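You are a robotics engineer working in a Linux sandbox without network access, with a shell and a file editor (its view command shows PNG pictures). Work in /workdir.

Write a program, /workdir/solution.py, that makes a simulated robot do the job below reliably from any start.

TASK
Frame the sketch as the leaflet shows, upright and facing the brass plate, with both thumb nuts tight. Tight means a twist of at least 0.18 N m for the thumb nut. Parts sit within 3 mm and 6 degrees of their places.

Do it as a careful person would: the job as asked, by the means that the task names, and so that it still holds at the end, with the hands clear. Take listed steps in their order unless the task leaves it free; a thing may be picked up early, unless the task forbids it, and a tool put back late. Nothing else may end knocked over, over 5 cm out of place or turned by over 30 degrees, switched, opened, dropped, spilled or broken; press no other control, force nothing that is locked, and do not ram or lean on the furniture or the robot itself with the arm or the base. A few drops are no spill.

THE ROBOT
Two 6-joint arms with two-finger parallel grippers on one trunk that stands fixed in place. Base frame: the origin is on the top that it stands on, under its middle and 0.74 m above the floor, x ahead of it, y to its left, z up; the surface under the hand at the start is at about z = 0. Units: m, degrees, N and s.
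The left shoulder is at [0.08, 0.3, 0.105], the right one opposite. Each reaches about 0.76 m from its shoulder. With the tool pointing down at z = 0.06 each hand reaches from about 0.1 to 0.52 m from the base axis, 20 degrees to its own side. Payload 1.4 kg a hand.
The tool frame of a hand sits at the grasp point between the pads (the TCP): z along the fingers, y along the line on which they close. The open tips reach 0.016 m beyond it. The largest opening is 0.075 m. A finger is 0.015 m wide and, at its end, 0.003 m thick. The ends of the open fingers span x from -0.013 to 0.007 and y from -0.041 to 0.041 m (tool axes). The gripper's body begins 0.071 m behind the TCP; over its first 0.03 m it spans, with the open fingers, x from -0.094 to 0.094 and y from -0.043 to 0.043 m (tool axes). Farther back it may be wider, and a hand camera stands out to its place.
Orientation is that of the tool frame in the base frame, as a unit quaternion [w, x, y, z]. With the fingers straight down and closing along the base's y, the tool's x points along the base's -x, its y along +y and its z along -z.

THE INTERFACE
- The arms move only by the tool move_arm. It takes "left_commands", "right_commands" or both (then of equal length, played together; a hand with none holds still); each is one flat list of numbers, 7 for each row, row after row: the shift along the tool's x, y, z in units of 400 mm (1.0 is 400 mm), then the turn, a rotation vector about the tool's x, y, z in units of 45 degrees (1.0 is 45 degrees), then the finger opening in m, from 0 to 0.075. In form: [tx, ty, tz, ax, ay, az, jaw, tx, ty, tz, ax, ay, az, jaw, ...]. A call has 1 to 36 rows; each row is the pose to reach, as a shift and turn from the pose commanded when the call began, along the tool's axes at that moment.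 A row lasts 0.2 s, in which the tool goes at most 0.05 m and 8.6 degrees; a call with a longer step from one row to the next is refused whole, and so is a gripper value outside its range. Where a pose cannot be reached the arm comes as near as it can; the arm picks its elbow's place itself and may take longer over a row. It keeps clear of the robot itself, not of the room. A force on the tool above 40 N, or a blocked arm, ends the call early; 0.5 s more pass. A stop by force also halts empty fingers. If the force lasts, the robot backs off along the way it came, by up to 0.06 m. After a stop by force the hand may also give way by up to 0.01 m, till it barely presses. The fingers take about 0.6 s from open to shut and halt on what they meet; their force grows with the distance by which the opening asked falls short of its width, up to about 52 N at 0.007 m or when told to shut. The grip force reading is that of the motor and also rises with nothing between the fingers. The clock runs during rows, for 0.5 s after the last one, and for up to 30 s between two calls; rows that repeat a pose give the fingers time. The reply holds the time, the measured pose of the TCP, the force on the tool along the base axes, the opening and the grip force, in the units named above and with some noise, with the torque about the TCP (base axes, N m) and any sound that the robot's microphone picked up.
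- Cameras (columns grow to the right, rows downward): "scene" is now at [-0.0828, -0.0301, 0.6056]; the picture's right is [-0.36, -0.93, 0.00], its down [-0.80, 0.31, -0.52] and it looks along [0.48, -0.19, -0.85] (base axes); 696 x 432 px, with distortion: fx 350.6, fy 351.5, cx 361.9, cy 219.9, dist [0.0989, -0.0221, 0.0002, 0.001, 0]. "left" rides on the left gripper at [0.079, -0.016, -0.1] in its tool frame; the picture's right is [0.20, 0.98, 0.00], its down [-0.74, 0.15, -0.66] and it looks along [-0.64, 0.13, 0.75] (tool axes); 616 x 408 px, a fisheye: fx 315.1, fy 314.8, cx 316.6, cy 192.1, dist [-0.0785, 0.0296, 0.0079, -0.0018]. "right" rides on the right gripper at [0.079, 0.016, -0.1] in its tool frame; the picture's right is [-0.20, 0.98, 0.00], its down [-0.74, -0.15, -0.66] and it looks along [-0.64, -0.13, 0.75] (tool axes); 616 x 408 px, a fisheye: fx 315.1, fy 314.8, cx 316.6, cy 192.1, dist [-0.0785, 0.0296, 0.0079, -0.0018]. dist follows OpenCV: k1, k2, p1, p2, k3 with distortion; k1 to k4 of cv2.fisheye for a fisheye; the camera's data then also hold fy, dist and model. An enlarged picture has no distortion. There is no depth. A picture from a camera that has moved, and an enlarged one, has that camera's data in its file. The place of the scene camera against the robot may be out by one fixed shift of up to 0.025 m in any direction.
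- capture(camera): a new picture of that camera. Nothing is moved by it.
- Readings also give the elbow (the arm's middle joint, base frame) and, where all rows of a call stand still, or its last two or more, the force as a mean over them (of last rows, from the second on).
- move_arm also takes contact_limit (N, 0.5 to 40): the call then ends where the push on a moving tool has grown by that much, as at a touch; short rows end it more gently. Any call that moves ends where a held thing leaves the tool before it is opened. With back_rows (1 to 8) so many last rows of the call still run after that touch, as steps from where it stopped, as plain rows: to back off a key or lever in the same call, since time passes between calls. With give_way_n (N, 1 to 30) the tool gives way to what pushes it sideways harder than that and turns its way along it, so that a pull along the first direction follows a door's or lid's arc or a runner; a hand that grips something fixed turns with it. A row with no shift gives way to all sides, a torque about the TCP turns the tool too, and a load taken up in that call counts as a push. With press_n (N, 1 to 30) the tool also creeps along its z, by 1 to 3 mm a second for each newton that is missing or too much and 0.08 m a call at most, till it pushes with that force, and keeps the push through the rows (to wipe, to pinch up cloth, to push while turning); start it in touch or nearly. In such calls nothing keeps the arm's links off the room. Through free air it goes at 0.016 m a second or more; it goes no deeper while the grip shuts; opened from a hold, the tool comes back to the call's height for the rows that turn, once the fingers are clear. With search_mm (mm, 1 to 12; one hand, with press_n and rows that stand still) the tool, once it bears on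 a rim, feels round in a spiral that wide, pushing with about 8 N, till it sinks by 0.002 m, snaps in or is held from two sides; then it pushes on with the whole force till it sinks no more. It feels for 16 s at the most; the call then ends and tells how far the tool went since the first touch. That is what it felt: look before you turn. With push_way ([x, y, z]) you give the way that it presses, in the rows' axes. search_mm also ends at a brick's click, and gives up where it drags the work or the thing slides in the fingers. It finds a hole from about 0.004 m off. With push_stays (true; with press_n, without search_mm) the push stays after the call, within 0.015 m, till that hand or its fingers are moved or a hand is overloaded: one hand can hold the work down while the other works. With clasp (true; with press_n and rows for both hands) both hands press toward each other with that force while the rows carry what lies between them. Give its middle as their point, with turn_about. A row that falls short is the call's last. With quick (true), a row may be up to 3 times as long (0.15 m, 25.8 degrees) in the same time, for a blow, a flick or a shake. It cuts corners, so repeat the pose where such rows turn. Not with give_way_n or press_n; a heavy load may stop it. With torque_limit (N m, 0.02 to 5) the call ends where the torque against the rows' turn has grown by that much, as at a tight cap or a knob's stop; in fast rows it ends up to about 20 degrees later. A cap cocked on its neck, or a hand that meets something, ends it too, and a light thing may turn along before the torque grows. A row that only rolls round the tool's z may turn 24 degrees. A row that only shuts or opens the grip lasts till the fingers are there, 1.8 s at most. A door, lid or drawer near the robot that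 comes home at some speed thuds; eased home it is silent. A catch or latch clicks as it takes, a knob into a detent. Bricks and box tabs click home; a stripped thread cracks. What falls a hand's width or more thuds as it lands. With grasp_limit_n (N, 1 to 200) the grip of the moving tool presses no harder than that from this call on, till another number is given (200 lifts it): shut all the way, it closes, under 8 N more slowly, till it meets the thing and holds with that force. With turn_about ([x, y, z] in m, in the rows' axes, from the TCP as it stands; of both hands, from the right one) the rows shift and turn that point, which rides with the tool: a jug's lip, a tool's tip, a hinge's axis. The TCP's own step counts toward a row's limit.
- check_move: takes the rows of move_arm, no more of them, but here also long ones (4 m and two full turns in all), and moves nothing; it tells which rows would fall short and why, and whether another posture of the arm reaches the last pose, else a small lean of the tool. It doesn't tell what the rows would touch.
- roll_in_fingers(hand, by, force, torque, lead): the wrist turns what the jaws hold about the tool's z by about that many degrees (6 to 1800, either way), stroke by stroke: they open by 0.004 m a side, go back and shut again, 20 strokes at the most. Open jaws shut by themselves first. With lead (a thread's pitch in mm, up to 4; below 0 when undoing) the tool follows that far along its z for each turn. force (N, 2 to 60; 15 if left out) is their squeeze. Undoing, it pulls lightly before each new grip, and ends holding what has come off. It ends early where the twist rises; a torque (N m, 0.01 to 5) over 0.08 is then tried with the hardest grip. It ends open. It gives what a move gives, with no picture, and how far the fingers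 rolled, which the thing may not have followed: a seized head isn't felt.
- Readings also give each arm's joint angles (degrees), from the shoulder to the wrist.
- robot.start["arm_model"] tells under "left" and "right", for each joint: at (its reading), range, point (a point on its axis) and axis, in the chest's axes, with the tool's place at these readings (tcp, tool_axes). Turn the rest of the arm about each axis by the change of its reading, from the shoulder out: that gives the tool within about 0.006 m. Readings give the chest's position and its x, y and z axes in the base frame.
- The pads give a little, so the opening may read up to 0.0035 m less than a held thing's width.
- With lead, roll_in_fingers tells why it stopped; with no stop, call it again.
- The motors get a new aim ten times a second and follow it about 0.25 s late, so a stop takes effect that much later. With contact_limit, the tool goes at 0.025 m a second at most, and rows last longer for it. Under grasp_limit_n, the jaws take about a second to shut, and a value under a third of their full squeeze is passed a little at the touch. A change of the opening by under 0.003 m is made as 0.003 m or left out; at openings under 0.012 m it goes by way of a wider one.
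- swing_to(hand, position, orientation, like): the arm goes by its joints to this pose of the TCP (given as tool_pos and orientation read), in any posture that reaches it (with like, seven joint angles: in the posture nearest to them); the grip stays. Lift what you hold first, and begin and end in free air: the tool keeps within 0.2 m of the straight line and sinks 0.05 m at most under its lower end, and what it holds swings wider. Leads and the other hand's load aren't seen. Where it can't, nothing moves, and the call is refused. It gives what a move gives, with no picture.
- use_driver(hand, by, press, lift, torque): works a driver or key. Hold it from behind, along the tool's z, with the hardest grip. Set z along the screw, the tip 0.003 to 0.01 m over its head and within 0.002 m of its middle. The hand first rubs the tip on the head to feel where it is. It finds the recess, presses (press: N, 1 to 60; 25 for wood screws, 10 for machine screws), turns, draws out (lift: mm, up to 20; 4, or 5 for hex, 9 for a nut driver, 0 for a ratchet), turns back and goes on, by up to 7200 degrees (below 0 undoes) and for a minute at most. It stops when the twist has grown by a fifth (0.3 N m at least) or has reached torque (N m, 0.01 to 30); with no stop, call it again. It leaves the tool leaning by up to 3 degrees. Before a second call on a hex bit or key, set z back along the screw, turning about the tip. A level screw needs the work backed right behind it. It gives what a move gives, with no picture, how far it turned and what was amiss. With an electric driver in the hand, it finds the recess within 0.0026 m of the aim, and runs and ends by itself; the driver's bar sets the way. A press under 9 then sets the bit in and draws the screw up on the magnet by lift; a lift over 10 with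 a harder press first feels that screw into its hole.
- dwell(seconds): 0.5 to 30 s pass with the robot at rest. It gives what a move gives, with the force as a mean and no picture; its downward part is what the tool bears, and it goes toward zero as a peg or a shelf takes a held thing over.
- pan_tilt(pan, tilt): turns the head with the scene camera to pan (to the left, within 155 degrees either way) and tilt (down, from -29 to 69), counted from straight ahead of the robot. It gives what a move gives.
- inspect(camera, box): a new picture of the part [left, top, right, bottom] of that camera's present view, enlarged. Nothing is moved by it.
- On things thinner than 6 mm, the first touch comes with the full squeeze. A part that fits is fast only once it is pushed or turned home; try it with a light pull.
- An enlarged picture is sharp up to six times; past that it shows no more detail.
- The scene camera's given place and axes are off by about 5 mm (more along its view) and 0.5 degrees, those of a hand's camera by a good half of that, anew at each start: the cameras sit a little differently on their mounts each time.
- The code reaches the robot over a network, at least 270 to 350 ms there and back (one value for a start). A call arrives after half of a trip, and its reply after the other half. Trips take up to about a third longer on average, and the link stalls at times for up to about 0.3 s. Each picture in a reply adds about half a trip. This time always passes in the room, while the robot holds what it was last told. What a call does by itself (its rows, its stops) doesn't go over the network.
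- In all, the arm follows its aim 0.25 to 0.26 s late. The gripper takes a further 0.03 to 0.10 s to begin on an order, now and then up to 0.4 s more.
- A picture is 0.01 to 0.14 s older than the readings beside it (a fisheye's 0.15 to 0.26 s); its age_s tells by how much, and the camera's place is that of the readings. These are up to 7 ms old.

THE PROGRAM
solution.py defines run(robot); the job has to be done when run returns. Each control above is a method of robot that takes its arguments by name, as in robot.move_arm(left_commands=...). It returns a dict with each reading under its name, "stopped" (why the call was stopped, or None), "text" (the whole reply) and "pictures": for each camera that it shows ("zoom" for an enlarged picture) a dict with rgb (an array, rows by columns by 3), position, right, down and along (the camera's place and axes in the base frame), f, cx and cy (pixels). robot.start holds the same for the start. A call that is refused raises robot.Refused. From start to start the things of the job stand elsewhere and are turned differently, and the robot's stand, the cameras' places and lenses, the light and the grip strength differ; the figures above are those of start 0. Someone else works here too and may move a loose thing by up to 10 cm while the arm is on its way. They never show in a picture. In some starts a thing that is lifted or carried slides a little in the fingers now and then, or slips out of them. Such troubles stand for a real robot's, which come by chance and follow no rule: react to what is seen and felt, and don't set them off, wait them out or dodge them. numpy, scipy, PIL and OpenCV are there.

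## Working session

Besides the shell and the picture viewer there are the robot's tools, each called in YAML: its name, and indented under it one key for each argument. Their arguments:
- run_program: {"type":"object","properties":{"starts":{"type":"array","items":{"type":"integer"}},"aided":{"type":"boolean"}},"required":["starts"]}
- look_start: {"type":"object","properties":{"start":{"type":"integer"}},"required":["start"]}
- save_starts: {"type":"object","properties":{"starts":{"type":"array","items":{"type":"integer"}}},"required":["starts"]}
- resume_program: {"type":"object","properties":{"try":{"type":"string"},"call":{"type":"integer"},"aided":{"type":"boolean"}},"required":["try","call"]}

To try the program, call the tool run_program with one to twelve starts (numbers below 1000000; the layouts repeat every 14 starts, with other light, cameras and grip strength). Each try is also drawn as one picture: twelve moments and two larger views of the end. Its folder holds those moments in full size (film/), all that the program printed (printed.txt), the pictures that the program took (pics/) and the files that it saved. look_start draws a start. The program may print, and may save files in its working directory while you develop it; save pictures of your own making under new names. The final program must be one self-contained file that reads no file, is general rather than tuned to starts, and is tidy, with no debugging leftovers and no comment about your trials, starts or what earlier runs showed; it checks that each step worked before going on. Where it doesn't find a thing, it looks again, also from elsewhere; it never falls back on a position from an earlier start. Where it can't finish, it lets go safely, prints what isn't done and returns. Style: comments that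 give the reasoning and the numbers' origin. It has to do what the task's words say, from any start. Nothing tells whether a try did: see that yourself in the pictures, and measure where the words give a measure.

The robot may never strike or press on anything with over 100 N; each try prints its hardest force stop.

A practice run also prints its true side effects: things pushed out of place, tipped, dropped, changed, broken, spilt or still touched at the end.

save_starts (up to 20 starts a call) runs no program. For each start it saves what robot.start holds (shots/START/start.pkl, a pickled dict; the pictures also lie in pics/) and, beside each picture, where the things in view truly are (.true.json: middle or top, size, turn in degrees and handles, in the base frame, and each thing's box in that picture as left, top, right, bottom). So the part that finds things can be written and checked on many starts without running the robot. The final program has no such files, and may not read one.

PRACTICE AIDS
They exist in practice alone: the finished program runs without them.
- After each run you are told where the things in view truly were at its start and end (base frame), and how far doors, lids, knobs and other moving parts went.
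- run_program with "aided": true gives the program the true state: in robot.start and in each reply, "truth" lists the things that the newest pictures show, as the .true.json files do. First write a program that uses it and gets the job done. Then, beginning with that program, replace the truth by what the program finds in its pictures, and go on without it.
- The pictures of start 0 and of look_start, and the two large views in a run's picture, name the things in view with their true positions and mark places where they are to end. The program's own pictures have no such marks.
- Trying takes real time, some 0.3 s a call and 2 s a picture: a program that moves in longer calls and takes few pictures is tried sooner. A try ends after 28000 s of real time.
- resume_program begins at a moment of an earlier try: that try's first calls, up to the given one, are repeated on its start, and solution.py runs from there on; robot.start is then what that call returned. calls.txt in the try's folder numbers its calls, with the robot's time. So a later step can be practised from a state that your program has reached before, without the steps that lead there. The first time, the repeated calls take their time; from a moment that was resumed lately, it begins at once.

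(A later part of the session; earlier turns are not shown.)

```bash
cd /workdir && wc -l src/* && cat src/50_arm*
```

```text
    18 src/00_head.py
   147 src/10_geometry.py
   192 src/20_shapes.py
   169 src/30_belief.py
   273 src/40_pictures.py
   231 src/50_arm.py
   225 src/60_scene.py
   321 src/70_plans.py
   339 src/80_handling.py
   342 src/90_job.py
  2257 total
# ---------------------------------------------------------------- the arm
# Its bulk is a set of balls (x, y, z, radius), fitted to its outline in pictures.

def finger_balls():
    """One finger, a flat triangle that thickens toward the palm, with its pad at y = 0."""
    balls = []
    for z, x0, x1, thick in ((14, -6, 6, 4), (9, -10, 7, 4.5), (3, -14, 7, 6), (-4, -20, 8, 7.5), (-13, -30, 9, 10),
                             (-24, -42, 9, 14), (-37, -60, 10, 19), (-50, -80, 11, 24), (-64, -94, 11, 28)):
        r = thick / 2
        balls += [(x, r, z, r) for x in np.linspace(x0 + r, x1 - r, int((x1 - x0) / (1.7 * r)) + 1)]
    return np.array(balls) * MM


FINGER = finger_balls()
PALM = np.array([(x, y, -82, 21) for x in (-74, -53, -32, -11) for y in (-24, 0, 24)]
                + [(-44, 0, z, 32) for z in (-115, -145, -175)] + [(-78, 0, -102, 22)]) * MM
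CAMERA = np.array([(88, 17, -112, 18)] + [(x, 8 + x / 10, -119, 9) for x in (0, 16, 32, 48, 64)]) * MM
LIMBS = [np.array(balls) * MM for balls in (
    [(0, 0, -75, 55), (20, 0, -10, 60)],
    [(0, 0, 264, 60), (0, 0, 215, 56)] + [(0, 0, z, 42) for z in (165, 125, 85, 45)],
    [(-55, 0, 40, 56)] + [(-60, 0, z, 40) for z in (90, 130, 170, 210)] + [(-60, 0, 245, 48)],
    [(0, 0, 40, 42), (-45, 0, 74, 40), (-72, 0, 74, 42)])]
POLE = np.array([(0, 0, 0, 62)] + [(-0.28 * z, 0, z, 30) for z in range(50, 450, 35)]) * MM   # it carries the head

# A slowly moving joint trails its command by this much, and by 0.14 degrees more for each N m that it bears.
FRICTION = np.array([0.45, 0.17, 0.15, 0.75, 0.8, 0.68]) * DEG
STIFFNESS = np.array([80, 80, 80, 10, 10, 10])   # N m a radian, from the sag under a known weight
OPEN = 0.075


class Trouble(Exception):
    """A step went wrong, but may be tried again."""


class Stopped(Trouble):
    """The robot ended a move early."""


class Camera(Node):
    def __init__(self, name, data, parent, local, sigmas):
        super().__init__(parent.belief, parent, local, sigmas)
        self.name, self.lens, self.table_colour = name, Lens(data), None


class Arm:
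    def __init__(self, robot, belief, hand):
        self.robot, self.hand = robot, hand
        self.tool = Tool(belief, hand)
        self.note(robot.start)
        self.aim = self.q             # the joint angles last commanded
        self.lost = False             # a stop has made them uncertain
        self.trim = np.zeros(6)       # what a command needs on top to end where it says
        self.jaw = min(self.width, OPEN)
        self.load = None
        data = robot.start["pictures"][hand]
        mounting = inv(forward(hand, self.q)) @ given_pose(data)
        self.camera = Camera(hand, data, self.tool, mounting, spread((2.5, 2.5, 5), 0.35))

    @property
    def q(self):
        return self.tool.q

    def note(self, reply):
        j = np.array(reply[self.hand + "_joint angles"])
        mirror = -1 if self.hand == "left" else 1
        q = np.array([mirror * j[0], j[1], j[3], j[4], mirror * (j[5] - 90), mirror * j[6]]) * DEG
        # The angles are rounded more coarsely than the TCP's place, so the latter corrects them.
        frames = link_frames(self.hand, q)
        slopes = (adjoint(shift(*-frames[6, :3, 3])) @ joint_twists(frames))[:3]
        miss = reply[self.hand + "_tool_pos"] - frames[6, :3, 3]
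        self.tool.read(q + slopes.T @ np.linalg.solve(slopes @ slopes.T + 0.01 * np.eye(3), miss))
        self.width, self.reply = reply[self.hand + "_width"], reply

    def hand_balls(self, width):
        """Fingers first, in the tool's axes."""
        finger, mirror = FINGER + np.multiply.outer(width, [(0, 0.5, 0, 0)]), (1, -1, 1, 1)
        rest = np.vstack([PALM, CAMERA * (mirror if self.hand == "left" else 1)])
        return np.concatenate([finger, finger * mirror, np.broadcast_to(rest, finger.shape[:-2] + rest.shape)], -2)

    def balls(self, q, width):
        """The hand's balls, then the limbs' from the wrist back to the foot. The width may be one for each posture."""
        frames = self.tool.frames(q)
        groups = [(6, self.hand_balls(width))] + list(enumerate(LIMBS))[::-1]
        centres = np.concatenate([apply(frames[..., link, :, :], balls[..., :3]) for link, balls in groups], -2)
        return centres, np.concatenate([self.hand_balls(0), *LIMBS[::-1]])[:, 3]

    @property
    def foot(self):
        return self.tool.frames(self.q)[0, :3, 3]

    def give(self, q):
        """How far the soft joints yield to the weight in the hand."""
        if self.load is None:
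            return 0 * q
        frames = link_frames(self.hand, q)
        middle = apply(frames[..., 6, :, :] @ self.load.local, [self.load.shape.middle])
        torque = np.cross(middle - frames[..., :6, :3, 3], -9.81 * self.load.mass * EZ)
        return (torque * joint_axes(frames)).sum(-1) / STIFFNESS

    def would_reach(self, poses, jaw):
        stops = np.vstack([self.aim, self.tool.readings_for(np.array(poses))])
        path = np.vstack([np.linspace(a, b, 13)[1:] for a, b in zip(stops, stops[1:])])
        moves = np.array([unstep(M) for M in inv(forward(self.hand, self.aim)) @ forward(self.hand, path)])
        for before, turn in zip(moves[:, 3:], moves[1:, 3:]):
            if norm(turn - before) > np.pi:   # it has wrapped round at a half turn
                turn *= 1 - 2 * np.pi / norm(turn)
        rows = np.c_[moves[:, :3] / 0.4, moves[:, 3:] / (45 * DEG), np.full(len(moves), jaw)]
        try:
            return "fall short" not in self.robot.check_move(**{self.hand + "_commands": rows.ravel().tolist()})["text"]
        except self.robot.Refused:
            return False

    def play(self, path, **options):
        """Commands one row for each set of joint angles."""
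        path = np.array(path)
        stops = np.vstack([self.aim, np.clip(path + self.trim - self.give(path), Q_LOW - 0.5 * DEG, Q_HIGH + 0.5 * DEG)])
        poses = forward(self.hand, stops)
        moves = np.array([unstep(M) for M in inv(poses[:-1]) @ poses[1:]])
        counts = np.maximum(norm(moves[:, :3]) / 0.047, norm(moves[:, 3:]) / (8.2 * DEG)).astype(int) + 1   # a row's limits
        path = np.vstack([np.linspace(a, b, n + 1)[1:] for a, b, n in zip(stops, stops[1:], counts)])
        while len(path):
            moves = np.array([unstep(M) for M in inv(forward(self.hand, self.aim)) @ forward(self.hand, path[:36])])
            # A rotation vector wraps round at a half turn, so a call ends well before that.
            moves = moves[np.maximum.accumulate(norm(moves[:, 3:])) < 120 * DEG]
            rows = np.c_[moves[:, :3] / 0.4, moves[:, 3:] / (45 * DEG), np.full(len(moves), self.jaw)]
            try:
                reply = self.robot.move_arm(**{self.hand + "_commands": rows.ravel().tolist()}, **options)
            except self.robot.Refused as refusal:
                raise Trouble(f"a move was refused ({refusal})")
            self.note(reply)
            self.aim, path = path[len(moves) - 1], path[len(moves):]
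            if reply["stopped"] or "out of reach" in reply["text"]:
                self.lose_aim()
                raise Stopped(reply["stopped"] or "the arm fell short")

    def lose_aim(self):
        """After a stop the robot has set a command of its own. The motors' effort tells how far off that lies."""
        frames = link_frames(self.hand, self.q)
        effort = np.r_[self.reply[self.hand + "_contact_force"], self.reply[self.hand + "_torque"]]
        self.aim = self.q - effort @ adjoint(shift(*-frames[6, :3, 3])) @ joint_twists(frames) / STIFFNESS
        self.lost = True

    def find_aim(self):
        """In free air, the arm settles where the command truly is."""
        for _ in range(2 * self.lost):
            goal = np.clip(self.wanted, Q_LOW + 4 * DEG, Q_HIGH - 4 * DEG)
            self.rock(goal)
            self.aim = self.aim + self.q - goal
        self.lost = False

    @property
    def wanted(self):
        """The readings that the present command stands for."""
        return self.aim - self.trim + self.give(self.aim)

    def levelled(self, q, held):
        """These postures, changed so that the base in the hand doesn't tilt sideways.
        From about 6 degrees on, it would swing round the rod that it hangs by."""
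        hands = self.tool.frames(q)[:, 6]
        loads = hands @ held
        hands[:, :3, :3] = (loads @ spin(0, -np.arctan2(loads[:, 2, 1], loads[:, 2, 2])) @ inv(held))[:, :3, :3]
        return self.tool.readings_for(hands)

    def glide(self, *stops):
        """Through these joint angles in free air, easing in and out at each."""
        heavy = self.load is not None and self.load.heavy
        path, pace = [self.wanted], 1.0 if self.load is None else 0.4 if heavy else 0.7
        for stop in stops:
            start = path[-1]
            poses = forward(self.hand, np.linspace(start, stop, 9))
            moves = np.array([unstep(M) for M in inv(poses[:-1]) @ poses[1:]])
            # At the eased move's fastest, a row goes 40 mm or turns 7 degrees.
            rows = 8 * np.pi / 2 * max(norm(moves[:, :3]).max() / 0.04, norm(moves[:, 3:]).max() / (7 * DEG))
            fractions = (1 - np.cos(np.linspace(0, np.pi, int(rows / pace) + 3)[1:])) / 2
            path += list(start + np.outer(fractions, stop - start))
        path = np.array(path[1:] + path[-1:])
        self.play(self.levelled(path, self.load.seen_from(self.tool)) if heavy else path)

    def friction(self, q):
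        return FRICTION + 0.14 * DEG * abs(gravity_load(link_frames(self.hand, q)) + self.give(q) * STIFFNESS)

    def follow(self, path, **options):
        """Keeps close to a path of readings, each joint commanded ahead by its friction."""
        travel = np.gradient(np.vstack([self.q, path]), axis=0)[1:] * len(path)
        led = path + self.friction(path) * np.clip(travel / (0.4 * DEG), -1, 1)
        self.play([*led, *[led[-1]] * 4, path[-1]], **options)

    def straight(self, M, mm_a_row=6):
        """Takes the true tool along a straight line to the pose M."""
        move = unstep(inv(self.tool.pose) @ M)
        rows = int(max(norm(move[:3]) / (mm_a_row * MM), norm(move[3:]) / (mm_a_row * 0.5 * DEG))) + 2
        path = self.tool.readings_for(between(self.tool.pose, M, np.arange(1, rows + 1) / rows))
        if range_left(path).min() < -1.5 * DEG:
            raise Trouble("a straight move is out of reach")
        self.follow(np.clip(path, Q_LOW, Q_HIGH))

    def rock(self, q, rocked=True):
        """Friction would leave each joint up to a degree short. Rocking them about the goal, less and less,
        leaves about a tenth."""
        if abs(q - self.wanted).max() > 1.5 * DEG:
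            self.glide(q)
        swings = np.convolve(np.repeat([1.5, -1.4, 1.3, -1.2, 1.1, -1, 0.9, -0.8, 0.7, -0.6, 0.5, 0], 3), [0.5, 0.5])[:36]
        self.play(q + np.outer(swings, np.maximum(self.friction(q) * (1.1, 0.8, 1.15, 1, 1.1, 1.3), 0.5 * DEG) * rocked))

    def settle(self, q, joints=6):
        """Rocks the first so many joints to these readings. What they still miss is put down to the trim."""
        rocked = np.arange(6) < joints
        self.rock(q, rocked)
        miss = (q - self.q) * rocked
        self.trim = np.clip(self.trim + np.where(abs(miss) > 0.25 * DEG, 0.85, 0.4) * miss, -2.5 * DEG, 2.5 * DEG)

    def point_slopes(self, point):
        """How each joint moves a point that rides with the tool: 3x6."""
        return (adjoint(shift(*-point)) @ joint_twists(self.tool.frames(self.q)))[:3]

    def dip(self, points, depths):
        """Lowers each point by at least its depth, by the shoulder alone. At the shoulder's height
        that is straight down, and friction, which holds the other joints, can't lead it astray."""
        turn = max(-depth / self.point_slopes(point)[2, 1] for point, depth in zip(points, depths))
        self.follow(self.q + np.outer(np.linspace(0, turn, 7)[1:], np.eye(6)[1]))

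    def rise(self, height):
        """Straight up by that much, or as far as the joints allow."""
        path = self.tool.readings_for(np.array([shift(z=z) @ self.tool.pose for z in np.linspace(0, height, 10)[1:]]))
        path = path[np.minimum.accumulate(range_left(path)) > min(range_left(self.q), 0) - 1.5 * DEG]
        if len(path):
            self.follow(np.clip(path, Q_LOW, Q_HIGH))

    def set_jaw(self, width):
        self.jaw = min(width, OPEN)
        self.play([self.wanted] * 4)
```

```bash
cd /workdir && cat src/60_scene*
```

```text
# ---------------------------------------------------------------- looking at the table

class Scene:
    """The robot, the parts, and the ways to find and measure them."""

    def __init__(self, robot):
        self.robot = robot
        belief = self.belief = Belief()
        self.table = Node(belief)
        self.arm, self.idle_arm = Arm(robot, belief, "right"), Arm(robot, belief, "left")
        data = robot.start["pictures"]["scene"]
        self.head = Camera("scene", data, self.table, given_pose(data), spread((12, 12, 16), 0.6))
        self.base = Part(belief, "base", base_shape(), BASE_GRIPS, lift=0.05, mass=0.5)
        self.rack = Part(belief, "rack", rack_shape())
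        self.rail = Part(belief, "top rail", rail_shape(), RAIL_GRIPS)
        self.sides = [Part(belief, "side", side_shape(), SIDE_GRIPS, lift=0.045) for _ in range(2)]
        self.nuts = [Part(belief, "thumb nut", nut_shape(), NUT_GRIPS) for _ in range(2)]
        self.sketch = Part(belief, "sketch", sheet_shape(None), sheet_grips(96, 82), lift=0.028)
        self.mount = Part(belief, "mount", sheet_shape(None, window=True), sheet_grips(96), lift=0.028)
        self.pane = Part(belief, "pane", sheet_shape(None), sheet_grips(96), lift=0.028)
        self.sheets = [self.sketch, self.mount, self.pane]
        self.loose = [self.base, self.rack, self.rail, *self.sides, *self.nuts]
        self.grip = None                     # on the part in the hand
        self.target = None                   # the seat that it is on its way to
        self.setbacks = 0                    # in the step at hand
        self.bounds = np.array([0.44, 0.17])   # the x and y up to which the table holds nothing but the parts

    def parts(self):
        return [part for part in self.loose + self.sheets if part.found]

    def stance(self, part):
        """The pose that the closing fingers give the part. A sheet has 3 degrees of play either way in its slot:
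        cocked any more, it would take the rack along. A little forward spares the wrist."""
        if part.parent is not self.rack:
            return part.pose
        return part.pose @ spin(0, 1.5 * DEG - unstep(part.seen_from(self.rack))[3])

    # -- pictures

    def robot_balls(self):
        balls = [np.c_[arm.balls(arm.q, arm.width)] for arm in (self.arm, self.idle_arm)]
        return np.vstack(balls + [POLE])

    def balls_before(self, camera):
        """The robot's balls in the camera's axes, without those of the camera's own housing."""
        balls = self.robot_balls()
        balls[:, :3] = apply(inv(camera.pose), balls[:, :3])
        return balls[norm(balls[:, :3]) > balls[:, 3] + 0.02]

    def cover(self, camera, part):
        """A test for what the robot and the other parts hide from the camera. The pane hides nothing."""
        balls = self.balls_before(camera) + (0, 0, 0, 1 * MM)
        others = [(camera.seen_from(other), other.shape.boxes) for other in self.parts()
                  if other not in (part, self.pane)]

        def hidden(points):
            covered = behind_balls(points, np.zeros(3), balls)
            for M, boxes in others:
                covered |= behind_boxes(apply(M, points), M[:3, 3], boxes)
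            return covered
        return hidden

    def snap(self, camera):
        picture = Picture(self.robot.capture(camera=camera.name)["pictures"][camera.name], camera)
        if camera.table_colour is None:
            # Most of what lies ahead of the robot is bare table.
            spots = np.mgrid[0.05:0.4:0.01, -0.55:0.15:0.01, 0:1].reshape(3, -1).T
            M = inv(camera.pose)
            spots = spots[picture.shows(M, spots) & ~behind_balls(apply(M, spots), np.zeros(3), self.balls_before(camera))]
            u, v = picture.pixels(M, spots).astype(int).T
            camera.table_colour = np.median(picture.log[v, u], 0)
        return picture

    def zoom(self, camera, points, border=6):
        """An enlarged picture of these points of the room, or None if they aren't in view."""
        if camera.table_colour is None:
            self.snap(camera)
        M, lens = inv(camera.pose), camera.lens
        points = points[lens.shows(M, points, border=0)]
        if len(points) == 0:
            return None
        uv = lens.pixels(M, points)
        middle, half = (uv.min(0) + uv.max(0)) / 2, np.maximum(np.ptp(uv, axis=0) / 2 + border, 30)
        box = np.r_[np.maximum(middle - half, 0), np.minimum(middle + half, lens.size)]
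        return Picture(self.robot.inspect(camera=camera.name, box=box.astype(int).tolist())["pictures"]["zoom"], camera)

    def in_view(self, camera, part):
        """The part's edges that the camera should see, as points of the room, one a millimetre."""
        M = part.seen_from(camera)
        points = part.shape.edges_from(inv(M)[:3, 3])[:, :3]
        points = points[camera.lens.shows(M, points)]
        covered = behind_boxes(points, inv(M)[:3, 3], part.shape.boxes) | self.cover(camera, part)(apply(M, points))
        return apply(part.pose, points[~covered])

    # -- measuring

    def measure(self, picture, part):
        """Takes the part's fit into the belief. True: it is there. False: it isn't. None: can't tell."""
        camera = picture.camera
        hidden, M, doubt = self.cover(camera, part), part.seen_from(camera), part.doubt(camera)
        match = best_match(picture, part.shape, M, doubt, hidden)
        if match is None:
            return None
        if match.quality < 0.7 and len(match.points) > 50:
            # A far better fit a little way off shows that the belief was too sure of itself.
            wider = best_match(picture, part.shape, M, doubt + np.diag(spread(2, 0.8) ** 2), hidden)
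            if wider and wider.quality > max(match.quality + 0.15, 0.7):
                match = wider
                self.arm.tool.unsettle()
                part.slide(1, 0.7)
        if not match.convinces(hidden):
            return False
        # A short piece of edge fits in many places, so it counts only if it fits very well.
        if match.quality > 0.5 + 8 / len(match.points):
            self.belief.update(part, camera, match.misfit)
        return True

    def look(self, camera, part, *others):
        """An enlarged picture of the part, in which the others are measured too."""
        points = self.in_view(camera, part)
        if len(points) < 25:
            return None
        doubt = np.sqrt(np.linalg.eigvalsh(part.doubt(camera)[:3, :3]).max())
        border = 6 + 2.5 * doubt * camera.lens.data["f"] / norm(points - camera.pose[:3, 3]).mean()
        picture = self.zoom(camera, points, border)
        for other in others:
            self.measure(picture, other)
        return self.measure(picture, part)

    # -- finding

    def overview(self, camera):
        """A whole picture, kept with what is needed to search it later. Known parts in it set the camera right."""
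        picture = self.snap(camera)
        for part in (self.base, self.rack, self.rail):
            if part.parent is self.table and len(self.in_view(camera, part)) > 300:
                self.measure(picture, part)
        picture.q, picture.free = self.arm.q, np.ones(picture.size[::-1], np.float32)
        balls = self.balls_before(camera)
        balls = balls[balls[:, 2] > 0.2 * norm(balls[:, :3])]
        for uv, ball in zip(picture.pixels(np.eye(4), balls[:, :3]), balls):
            rim = ball[:3] + 1.1 * ball[3] * np.vstack([np.eye(3), -np.eye(3)])
            radius = np.percentile(norm(picture.pixels(np.eye(4), rim) - uv), 70) + 3
            cv2.circle(picture.free, uv.astype(int).tolist(), int(min(radius, 200)), 0, -1)
        return picture

    def viewpoint(self, picture):
        """Where that picture was taken from, by what is known now."""
        camera = picture.camera
        if camera is self.head:
            return camera.pose
        return self.arm.tool.frames(picture.q)[6] @ camera.seen_from(self.arm.tool)

    def candidates(self, part, pictures):
        """Poses on the table at which the part would cover pixels of its colour in all pictures."""
        cell, views = 4 * MM, []
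        xs, ys = np.arange(-0.1, 0.56, cell), np.arange(-0.66, 0.3, cell)
        # The leaflet's drawings and the other work on the table have the parts' colours too.
        unlikely = np.add.outer(3 * np.maximum(xs - 0.44, 0), 2 * np.maximum(ys - 0.15, 0) + 3 * np.maximum(-0.56 - ys, 0))
        for picture in pictures:
            M, free = inv(self.viewpoint(picture)), picture.free.copy()
            for other in self.parts():
                for lo, hi in other.shape.hull if other is not part else ():
                    corners = apply(other.pose, box_corners(lo - 2 * MM, hi + 2 * MM))
                    if apply(M, corners)[:, 2].min() > 0.02:
                        cv2.fillConvexPoly(free, cv2.convexHull(picture.pixels(M, corners).astype(np.int32)), 0)
            views.append((picture, M, free))
        found = []
        for toppled, rests in enumerate(part.shape.rests):
            length, width, height = np.ptp(apply(rests[0], part.shape.corners()), axis=0)
            seen, coloured = np.zeros((2, len(xs), len(ys)))
            for z in height * np.array([0.15, 0.5, 0.85]):
                grid = np.stack(np.meshgrid(xs, ys, z, indexing="ij"), -1)[:, :, 0]
                for picture, M, free in views:
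                    uv = picture.pixels(M, grid)
                    weight = picture.shows(M, grid) * picture.lookup(free, uv) / 3
                    seen += weight
                    coloured += weight * picture.lookup(picture.colours[part.shape.colour], uv)
            reach = np.arange(-34, 35) * cell
            scores, yaws = [], np.arange(0, 180, 6 if length > 0.05 else 45) * DEG

            def share(area):
                area = area / area.sum()
                return cv2.filter2D(coloured, -1, area) / (cv2.filter2D(seen, -1, area) + 0.5)

            for yaw in yaws:
                along = np.add.outer(reach * np.cos(yaw), reach * np.sin(yaw))
                across = np.add.outer(-reach * np.sin(yaw), reach * np.cos(yaw))
                outside = np.maximum(abs(along) - length / 2, abs(across) - width / 2)
                # Only the rim counts, since sheets may hide the middle; a floor or a door goes on beyond it.
                scores.append(share(abs(outside + 0.007) < 0.007) - 0.6 * share(abs(outside - 0.014) < 0.008))
            score, turn = np.max(scores, 0) - unlikely - 0.1 * toppled, np.argmax(scores, 0)
            for _ in range(4):
                i, j = np.unravel_index(score.argmax(), score.shape)
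                found.append((score[i, j], on_table(xs[i], ys[j], yaws[turn[i, j]]), rests))
                score[np.hypot.outer(xs - xs[i], ys - ys[j]) < max(0.03, 0.4 * length)] = 0
        return [f for f in sorted(found, key=lambda f: -f[0]) if f[0] > 0.15]

    def confirm(self, part, spot, rests, camera):
        """Fits the part to an enlarged picture of a candidate, in each way that it could lie there."""
        shape = part.shape
        small = shape.size[0] < 0.05
        slim = np.ptp(apply(rests[0], shape.corners()), axis=0)[0] < 0.05   # its outline doesn't tell its turn

        def suppose(turn, rest):
            part.put(self.table, spot @ spin(2, turn * DEG) @ rest)
            part.slide(6, 8 if slim else 4)

        suppose(0, rests[0])
        if len(self.in_view(camera, part)) > 0.6 * len(Match.all_in_view(shape, part.seen_from(camera))):
            picture, hidden, tried = self.zoom(camera, part.corners(), 16), self.cover(camera, part), []
            for rest in rests:
                period = 360 / shape.turn_symmetry if abs(rest[2, 2]) > 0.5 else 360
                for turn in np.arange(0, period, 20 if slim else 180):
                    suppose(turn, rest)
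                    match = best_match(picture, shape, part.seen_from(camera), part.doubt(camera), hidden)
                    tried.append((match, (turn, rest)))
            match, way = max(tried, key=lambda t: t[0].explained * (1 + t[0].marks_seen()) if t[0] else -np.inf)
            # The leaflet has drawings that fit a small part's edges, but not its colour all over.
            if match and match.quality > 0.6 and match.convinces(hidden) and match.colour_share(hidden) > 0.7 * small:
                suppose(*way)
                self.belief.update(part, camera, match.misfit)
                return True
        part.parent = None
        return False
```

```bash
cd /workdir && cat src/80_handling*
```

```text
# ---------------------------------------------------------------- finding and handling the parts

class Unfinished(Exception):
    """The job can't go on."""


HOVER = 4 * MM   # the rocking stays within this


class Handler(Scene):
    # The hand's camera looks straight down from 0.37 m, with the hand well above everything.
    LOOKOUT = np.array([0, -20, 100, 86, -20, 100]) * DEG
    LOOKOUT_TURNS = np.array([-90, -55, -20, 15, 50])   # of the first joint; the pictures overlap by half

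    def go(self, goal):
        """To these readings by a clear way."""
        arm = self.arm
        arm.find_aim()
        held = arm.load and arm.load.seen_from(arm.tool)
        way = Room.now(self, berth=0).route(arm.q, goal, arm.jaw if arm.load is None else arm.width, arm.load, held)
        if way is None:
            raise Trouble("no clear way for the arm")
        arm.glide(*way)

    def survey(self, turns):
        """Looks the table over with both cameras and finds the parts that aren't known."""
        arm, pictures = self.arm, []
        arm.jaw = 4 * MM   # shut fingers hide the least
        for turn in sorted(turns, reverse=bool(arm.q[0] > 0)):
            goal = self.LOOKOUT + turn * DEG * np.eye(6)[0]
            if pictures:
                arm.glide(goal)
            else:
                self.go(goal)
            if turn in (min(turns), max(turns)):
                pictures.append(self.overview(self.head))
                self.find([self.base, self.rail], pictures, [self.head], 1)
            pictures.append(self.overview(arm.camera))
        # Each part that is found takes its colour out of the search for the others.
        self.find(self.loose, pictures, [self.head], 1)
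        self.find(self.loose, pictures, [self.head, arm.camera], 4)

    def set_bounds(self):
        if not (self.base.found and self.rack.found):
            raise Trouble("the base or the rack isn't to be seen")
        self.bounds = np.array([0, 0.13])
        for part in self.parts():
            self.widen_bounds(part)

    def widen_bounds(self, part):
        self.bounds = np.maximum(self.bounds, part.corners()[:, :2].max(0) + (0.015, 0.06))

    def take_stock(self):
        """Someone may have moved a thing. Whatever isn't in its place is searched for."""
        for part in self.loose:
            if part.parent is self.table:
                whole = len(Match.all_in_view(part.shape, part.seen_from(self.head)))
                if len(self.in_view(self.head, part)) > 0.4 * whole and not self.still_there(self.head, part):
                    part.parent = None
        if self.base.found + self.rack.found == 1:
            self.find([self.base, self.rack], [self.overview(self.head)], [self.head], 2)
        for turns in (self.LOOKOUT_TURNS, self.LOOKOUT_TURNS + 17):
            if self.arm.load is None and not all(part.found for part in self.loose):
                self.survey(turns)

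    def still_there(self, camera, part):
        """Looks for the part where it was, and then a little wider."""
        for wider in (False, True):
            if wider and part.parent is self.table:
                part.slide(5, 5)
            if self.look(camera, part) is not False:
                return True
        return False

    def find(self, parts, pictures, cameras, tries):
        for part in parts:
            for _, spot, rests in [] if part.found else self.candidates(part, pictures)[:tries]:
                if any((camera is self.head or self.view_from_above(part, spot @ rests[0]))
                       and self.confirm(part, spot, rests, camera) for camera in cameras):
                    self.widen_bounds(part)
                    if part is self.rack:
                        self.find_sheets()
                    break

    def find_sheets(self):
        """The rack's front is the long side toward the robot."""
        rack = self.rack
        if rack.found and rack.pose[:2, 1] @ rack.pose[:2, 3] < 0:
            rack.hand_to(self.table, twin=spin(2, np.pi))
        for sheet in self.sheets:
            if sheet.parent in (None, rack):
                self.expect_in_rack(sheet)

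    def slot_of(self, sheet):
        """The sketch has the back slot and the pane the front one."""
        return shift(0, (1 - self.sheets.index(sheet)) * SLOT_PITCH, SLOT_FLOOR)

    def expect_in_rack(self, sheet):
        sheet.put(self.rack, self.slot_of(sheet) @ spin(0, -3 * DEG), spread((1, 0.7, 0.2), (3.5, 0.1, 0.4)))

    def view_from_above(self, part, M):
        """Brings the hand's camera to where it sees a part at the pose M."""
        arm = self.arm
        middle = apply(M, part.shape.middle)
        # What lies ahead of the fingers, or to a side of that, is in the clear part of the picture.
        turn, lean, sway = np.mgrid[0:360:15, -45:31:15, -40:41:20].reshape(3, -1) * DEG
        aimed = pose(p=middle) @ spin(2, turn) @ spin(1, lean) @ spin(0, sway) @ DOWN
        offsets = np.array(list(itertools.product([0], (0, -0.07, 0.07), (-0.09, -0.115, -0.14, -0.165, -0.2))))
        views = np.concatenate([aimed @ shift(*offset) for offset in offsets])
        q, eyes = arm.tool.readings_for(views), (views @ arm.camera.local)[:, :3, 3]
        costs = abs(norm((eyes - middle)[:, :2]) - 0.11) * 20 + norm(q - arm.q) / 3
        costs += np.repeat(abs(offsets[:, 1]), len(aimed)) * 10
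        high = views[:, 2, 3] > 0.135   # above a side that hasn't been found yet
        room = Room.now(self, berth=0.005).changed({part: M})
        for i in sorted(np.nonzero(high & (range_left(q) > 3 * DEG))[0], key=costs.__getitem__):
            blocked = any(behind_boxes(apply(inv(N), [middle]), apply(inv(N), eyes[i]), other.shape.hull)[0]
                          for other, N in room.places.items() if other is not part)
            limbs = np.c_[arm.balls(q[i], arm.jaw)][-8:]
            if not blocked and not behind_balls(middle[None], eyes[i], limbs)[0] and room.clearance(q[i], arm.jaw) > 0.025:
                self.go(q[i])
                return True
        return False

    # -- taking and moving

    def tool_for(self, M):
        """The tool's pose that gives the held part the pose M."""
        return M @ self.arm.tool.seen_from(self.arm.load)

    def readings_for(self, M):
        q = self.arm.tool.readings_for(M)
        if range_left(q) < -1 * DEG:
            raise Trouble("a pose is out of reach")
        return np.clip(q, Q_LOW, Q_HIGH)

    def make_sure(self, part, camera=None):
        if not self.still_there(camera or self.arm.camera, part):
            (self.rack if part.parent is self.rack else part).parent = None
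            raise Trouble(f"the {part.name} isn't where it was")

    def take(self, part, carry, opening=None):
        """Grips the part and lifts it."""
        arm, tool, grip = self.arm, self.arm.tool, carry.grip
        part.hand_to(part.parent, carry.twin)
        arm.jaw = opening or grip.opening

        def above():
            return shift(z=part.lift) @ pose((self.stance(part) @ grip.pose)[:3, :3], (part.pose @ grip.pose)[:3, 3])

        self.go(self.readings_for(above()))
        self.make_sure(part)
        if abs((inv(above()) @ tool.pose)[1, 3]) > 3 * MM:
            arm.straight(above())
        arm.straight(self.stance(part) @ grip.pose)
        log("down", fmt(inv(self.stance(part) @ grip.pose) @ tool.pose))
        self.make_sure(part)
        if norm((inv(self.stance(part) @ grip.pose) @ tool.pose)[:3, 3]) > 8 * MM:
            raise Trouble(f"the fingers didn't get down to the {part.name}")
        part.hand_to(tool, inv(part.pose) @ self.stance(part))
        arm.set_jaw(0)
        log("width", arm.width, arm.reply["right_grasp_force"])
        if not -4.5 * MM < arm.width - grip.width < 3 * MM or arm.width < 1 * MM:
            raise Trouble(f"the fingers missed the {part.name}")
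        arm.load, self.grip = part, grip
        self.squeeze(part, grip)
        arm.straight(shift(z=part.lift) @ tool.pose)
        self.check_hold()

    def squeeze(self, part, grip):
        """The pads centre the part and turn it flat against them."""
        slopes = (adjoint(inv(grip.pose)) / spread(0.3, 0.5)[:, None])[[1, 3, 5]]
        part.loosen(spread(2, 2.5))
        self.belief.update(part, self.arm.tool, lambda M: (slopes @ unstep(grip.pose @ M), slopes))

    def check_hold(self, *others):
        """Measures anew how the part lies in the fingers, since it may slide along the pads at any time."""
        arm, part, grip = self.arm, self.arm.load, self.grip
        # It can swing about the line on which the fingers close, and the base about the rod that it hangs by.
        pivot, axis = (shift(*grip.pose[:3, 3]), 2) if part is self.base else (grip.pose, 1)
        for slide in (1, 3):
            part.loosen(spread((2.5 * slide, 0.1, 2.5 * slide), (0.15, 1.5 * slide, 0.15)), arm.tool.seen_from(part))
            part.loosen(spread(0, 3 * slide * EZ * (axis == 2)), pivot)
            if self.look(arm.camera, part, *others) is not False:
                return
        for angle in [*sorted(range(-120, 121, 15), key=abs), 0]:
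            part.put(arm.tool, inv(grip.pose) @ pivot @ spin(axis, angle * DEG) @ inv(pivot), spread(1, 1))
            part.loosen(spread((8, 0, 8), 0), arm.tool.seen_from(part))
            part.loosen(spread(0, 6 * np.eye(3)[axis]), pivot)
            if self.look(arm.camera, part):
                break
        raise Trouble(f"the {part.name} isn't in the fingers as it was")

    def watch(self, *targets):
        """Measures the held part and what it is to go into, from the hand and from the head."""
        self.check_hold(*targets)
        self.look(self.head, self.arm.load, *targets)

    def aim(self, part_pose, point, tolerance, *targets):
        """Holds the part so that a dip takes it through the pose part_pose(), with its point within the tolerance."""
        arm, part = self.arm, self.arm.load

        def goal():
            q = self.readings_for(self.tool_for(part_pose()))
            q[1] += HOVER / arm.point_slopes(apply(part_pose(), point))[2, 1]
            return q, arm.tool.frames(q)[6] @ part.seen_from(arm.tool)

        def miss():
            return apply(inv(goal()[1]) @ part.pose, point) - point

        def aimed(slack):
            turn = unstep(inv(goal()[1]) @ part.pose)[3:]
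            return (abs(miss()) < slack * tolerance).all(), (abs(turn) < slack * np.array([0.6, 0.8, 0.3]) * DEG).all()

        for _ in range(5):
            for _ in range(4):
                if aimed(1)[1]:
                    # The wrist is left as it is, and the big joints alone bring the point to its place.
                    change = np.linalg.solve(arm.point_slopes(apply(part.pose, point))[:, :3], -part.pose[:3, :3] @ miss())
                    arm.settle(arm.q + np.r_[change, 0, 0, 0], joints=3)
                else:
                    arm.settle(goal()[0])
                log("  settled", miss() / MM, fmt(inv(goal()[1]) @ part.pose), arm.trim / DEG)
                if all(aimed(1)):
                    break
            self.watch(*targets)
            log("  watched", miss() / MM, fmt(inv(goal()[1]) @ part.pose), np.sqrt(np.diag(part.doubt(targets[0]))) / spread(1, 1))
            if all(aimed(1.4)):
                return

    def let_go(self, parent, width=None):
        """Opens the fingers and draws them straight up."""
        arm, part = self.arm, self.arm.load
        part.hand_to(parent)
        arm.load = None
        arm.set_jaw(width or self.grip.opening)
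        arm.rise(part.lift)

    def set_down(self, goal):
        """Puts the held part on the table."""
        arm, part = self.arm, self.arm.load
        self.go(self.readings_for(self.tool_for(shift(z=part.lift) @ goal)))
        self.check_hold()
        arm.straight(self.tool_for(shift(z=-2 * MM) @ goal), mm_a_row=4)
        log("on spot", fmt(inv(goal) @ part.pose))
        self.let_go(self.table)
        spot = on_table(*apply(part.pose, part.shape.middle)[:2], heading((part.pose @ inv(goal))[:3, 0]))
        part.put(self.table, spot @ part.rest(goal))
        part.slide(2, 2)
        if part in self.nuts:   # it is quick to tip over
            self.confirm(part, shift(*spot[:2, 3]), part.shape.rests[0], arm.camera)
            if not part.found:
                raise Trouble("the thumb nut has rolled away")
        self.make_sure(part)

    def picks(self, part, without=()):
        """The pick_costs for a part where it is. Near its foot, the robot is asked whether it would go there."""
        cramped, tight, roomy = (pick_costs(Room.now(self, without, berth), part, self.stance(part))
                                 for berth in (-0.012, 0.002, 0.035))
        costs = np.minimum(tight, cramped + 4)
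        inward = (self.arm.foot - part.pose[:3, 3]) * (1, 1, 0)
        stance = shift(*inward / norm(inward) * 3 * MM) @ self.stance(part)   # with some room for errors
        doubtful = sorted(zip(*np.nonzero(np.isfinite(costs) & ~np.isfinite(roomy))), key=costs.__getitem__)
        for n, (twin, grip) in enumerate(doubtful):
            hand = stance @ part.shape.twins[twin] @ part.grips[grip].pose
            fine = n < 80 and self.arm.would_reach([shift(z=part.lift) @ hand, hand], part.grips[grip].opening)
            costs[twin, grip] += 1 if fine else np.inf
        log("asked", part.name, len(doubtful), sum(np.isfinite(costs[i]) for i in doubtful), costs.min())
        # After a setback, chance helps to choose another way.
        return costs + np.random.default_rng(self.setbacks).uniform(0, self.setbacks, costs.shape)

    def move(self, part, carry):
        self.take(part, carry)
        self.set_down(carry.goal)

    def put_aside(self, part, shape, poses):
        """Puts the part where it leaves room for that shape at those poses."""
        kept_free = {Part(Belief(), "", shape): shift(z=-M[2, 3]) @ M for M in poses}
        carry = plan_stopover(Room.now(self).changed(kept_free), part, self.picks(part))
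        if carry is None:
            raise Trouble(f"the {part.name} can't be put aside")
        self.move(part, carry)

    def put_back(self):
        """Frees the hand, on the nearest spot that suits its grip."""
        part, room = self.arm.load, Room.now(self)
        for rest in itertools.chain(*part.shape.rests):
            spots, _ = free_spots(room, part, rest)
            q = self.arm.tool.readings_for(self.tool_for(np.array([spots, shift(z=part.lift) @ spots])))
            for i in [i for i in np.nonzero(range_left(q).min(0) > 2 * DEG)[0] if norm(q[1, i] - self.arm.q) < 2.5][:40]:
                if room.clearance(q[:, i], self.grip.opening, table=6 * MM).min() > 5 * MM:
                    return self.set_down(spots[i])
        raise Trouble(f"there is no place for the {part.name}")

    def make_reachable(self, part):
        """Clears away the neighbour that is in the hand's way, or has the left arm bring the part nearer."""
        others = [other for other in (self.rail, *self.sides, *self.nuts)
                  if other.parent is self.table and other is not part]
        for other in sorted(others, key=lambda other: norm(other.pose[:3, 3] - part.pose[:3, 3]))[:2]:
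            if self.picks(part, without=[other]).min() < self.picks(part).min() and np.isfinite(self.picks(other).min()):
                return self.put_aside(other, other.shape, [other.pose])
        if part in self.sheets:
            raise Trouble(f"the {part.name} is out of reach")
        self.go(self.LOOKOUT - 55 * DEG * np.eye(6)[0])
        later = Room.now(self)
        self.change_arms()
        self.go(self.LOOKOUT - 30 * DEG * np.eye(6)[0])
        self.look(self.arm.camera, part)
        carry = plan_stopover(Room.now(self), part, self.picks(part), later=later)
        if carry is None:
            raise Trouble(f"the {part.name} is out of reach")
        self.move(part, carry)
        self.change_arms()

    def change_arms(self):
        if self.arm.hand == "left":
            self.go(self.LOOKOUT + 30 * DEG * np.eye(6)[0])
        self.arm, self.idle_arm = self.idle_arm, self.arm

    def fetch(self, part, goals, rise):
        """Takes the part so that it can be lowered onto one of the goals, which is returned.
        Where no grip suits both places, it is put down on the way and taken anew."""
        for _ in range(5):
            room = Room.now(self)
            # The fingers are meant to come near the sheets that are in the frame.
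            framed = [sheet for sheet in self.sheets if sheet.parent is self.base]
            picks, places = self.picks(part), grip_costs(room.changed({}, framed), part, goals, rise)
            carry = best_carry(part, picks, places, goals)
            stopover = plan_stopover(room, part, picks, places) if carry.cost > 5 and part not in self.sheets else None
            log("plan", carry.cost, fmt(carry.grip.pose), stopover and (stopover.cost, fmt(stopover.grip.pose), fmt(stopover.goal)))
            if np.isfinite(carry.cost) and (stopover is None or carry.cost < stopover.cost + 2):
                self.take(part, carry)
                return carry.goal
            if not np.isfinite(places).any():
                break
            if stopover is None:
                self.make_reachable(part)
            else:
                self.move(part, stopover)
        raise Trouble(f"the {part.name} can't be taken so that it fits")
```

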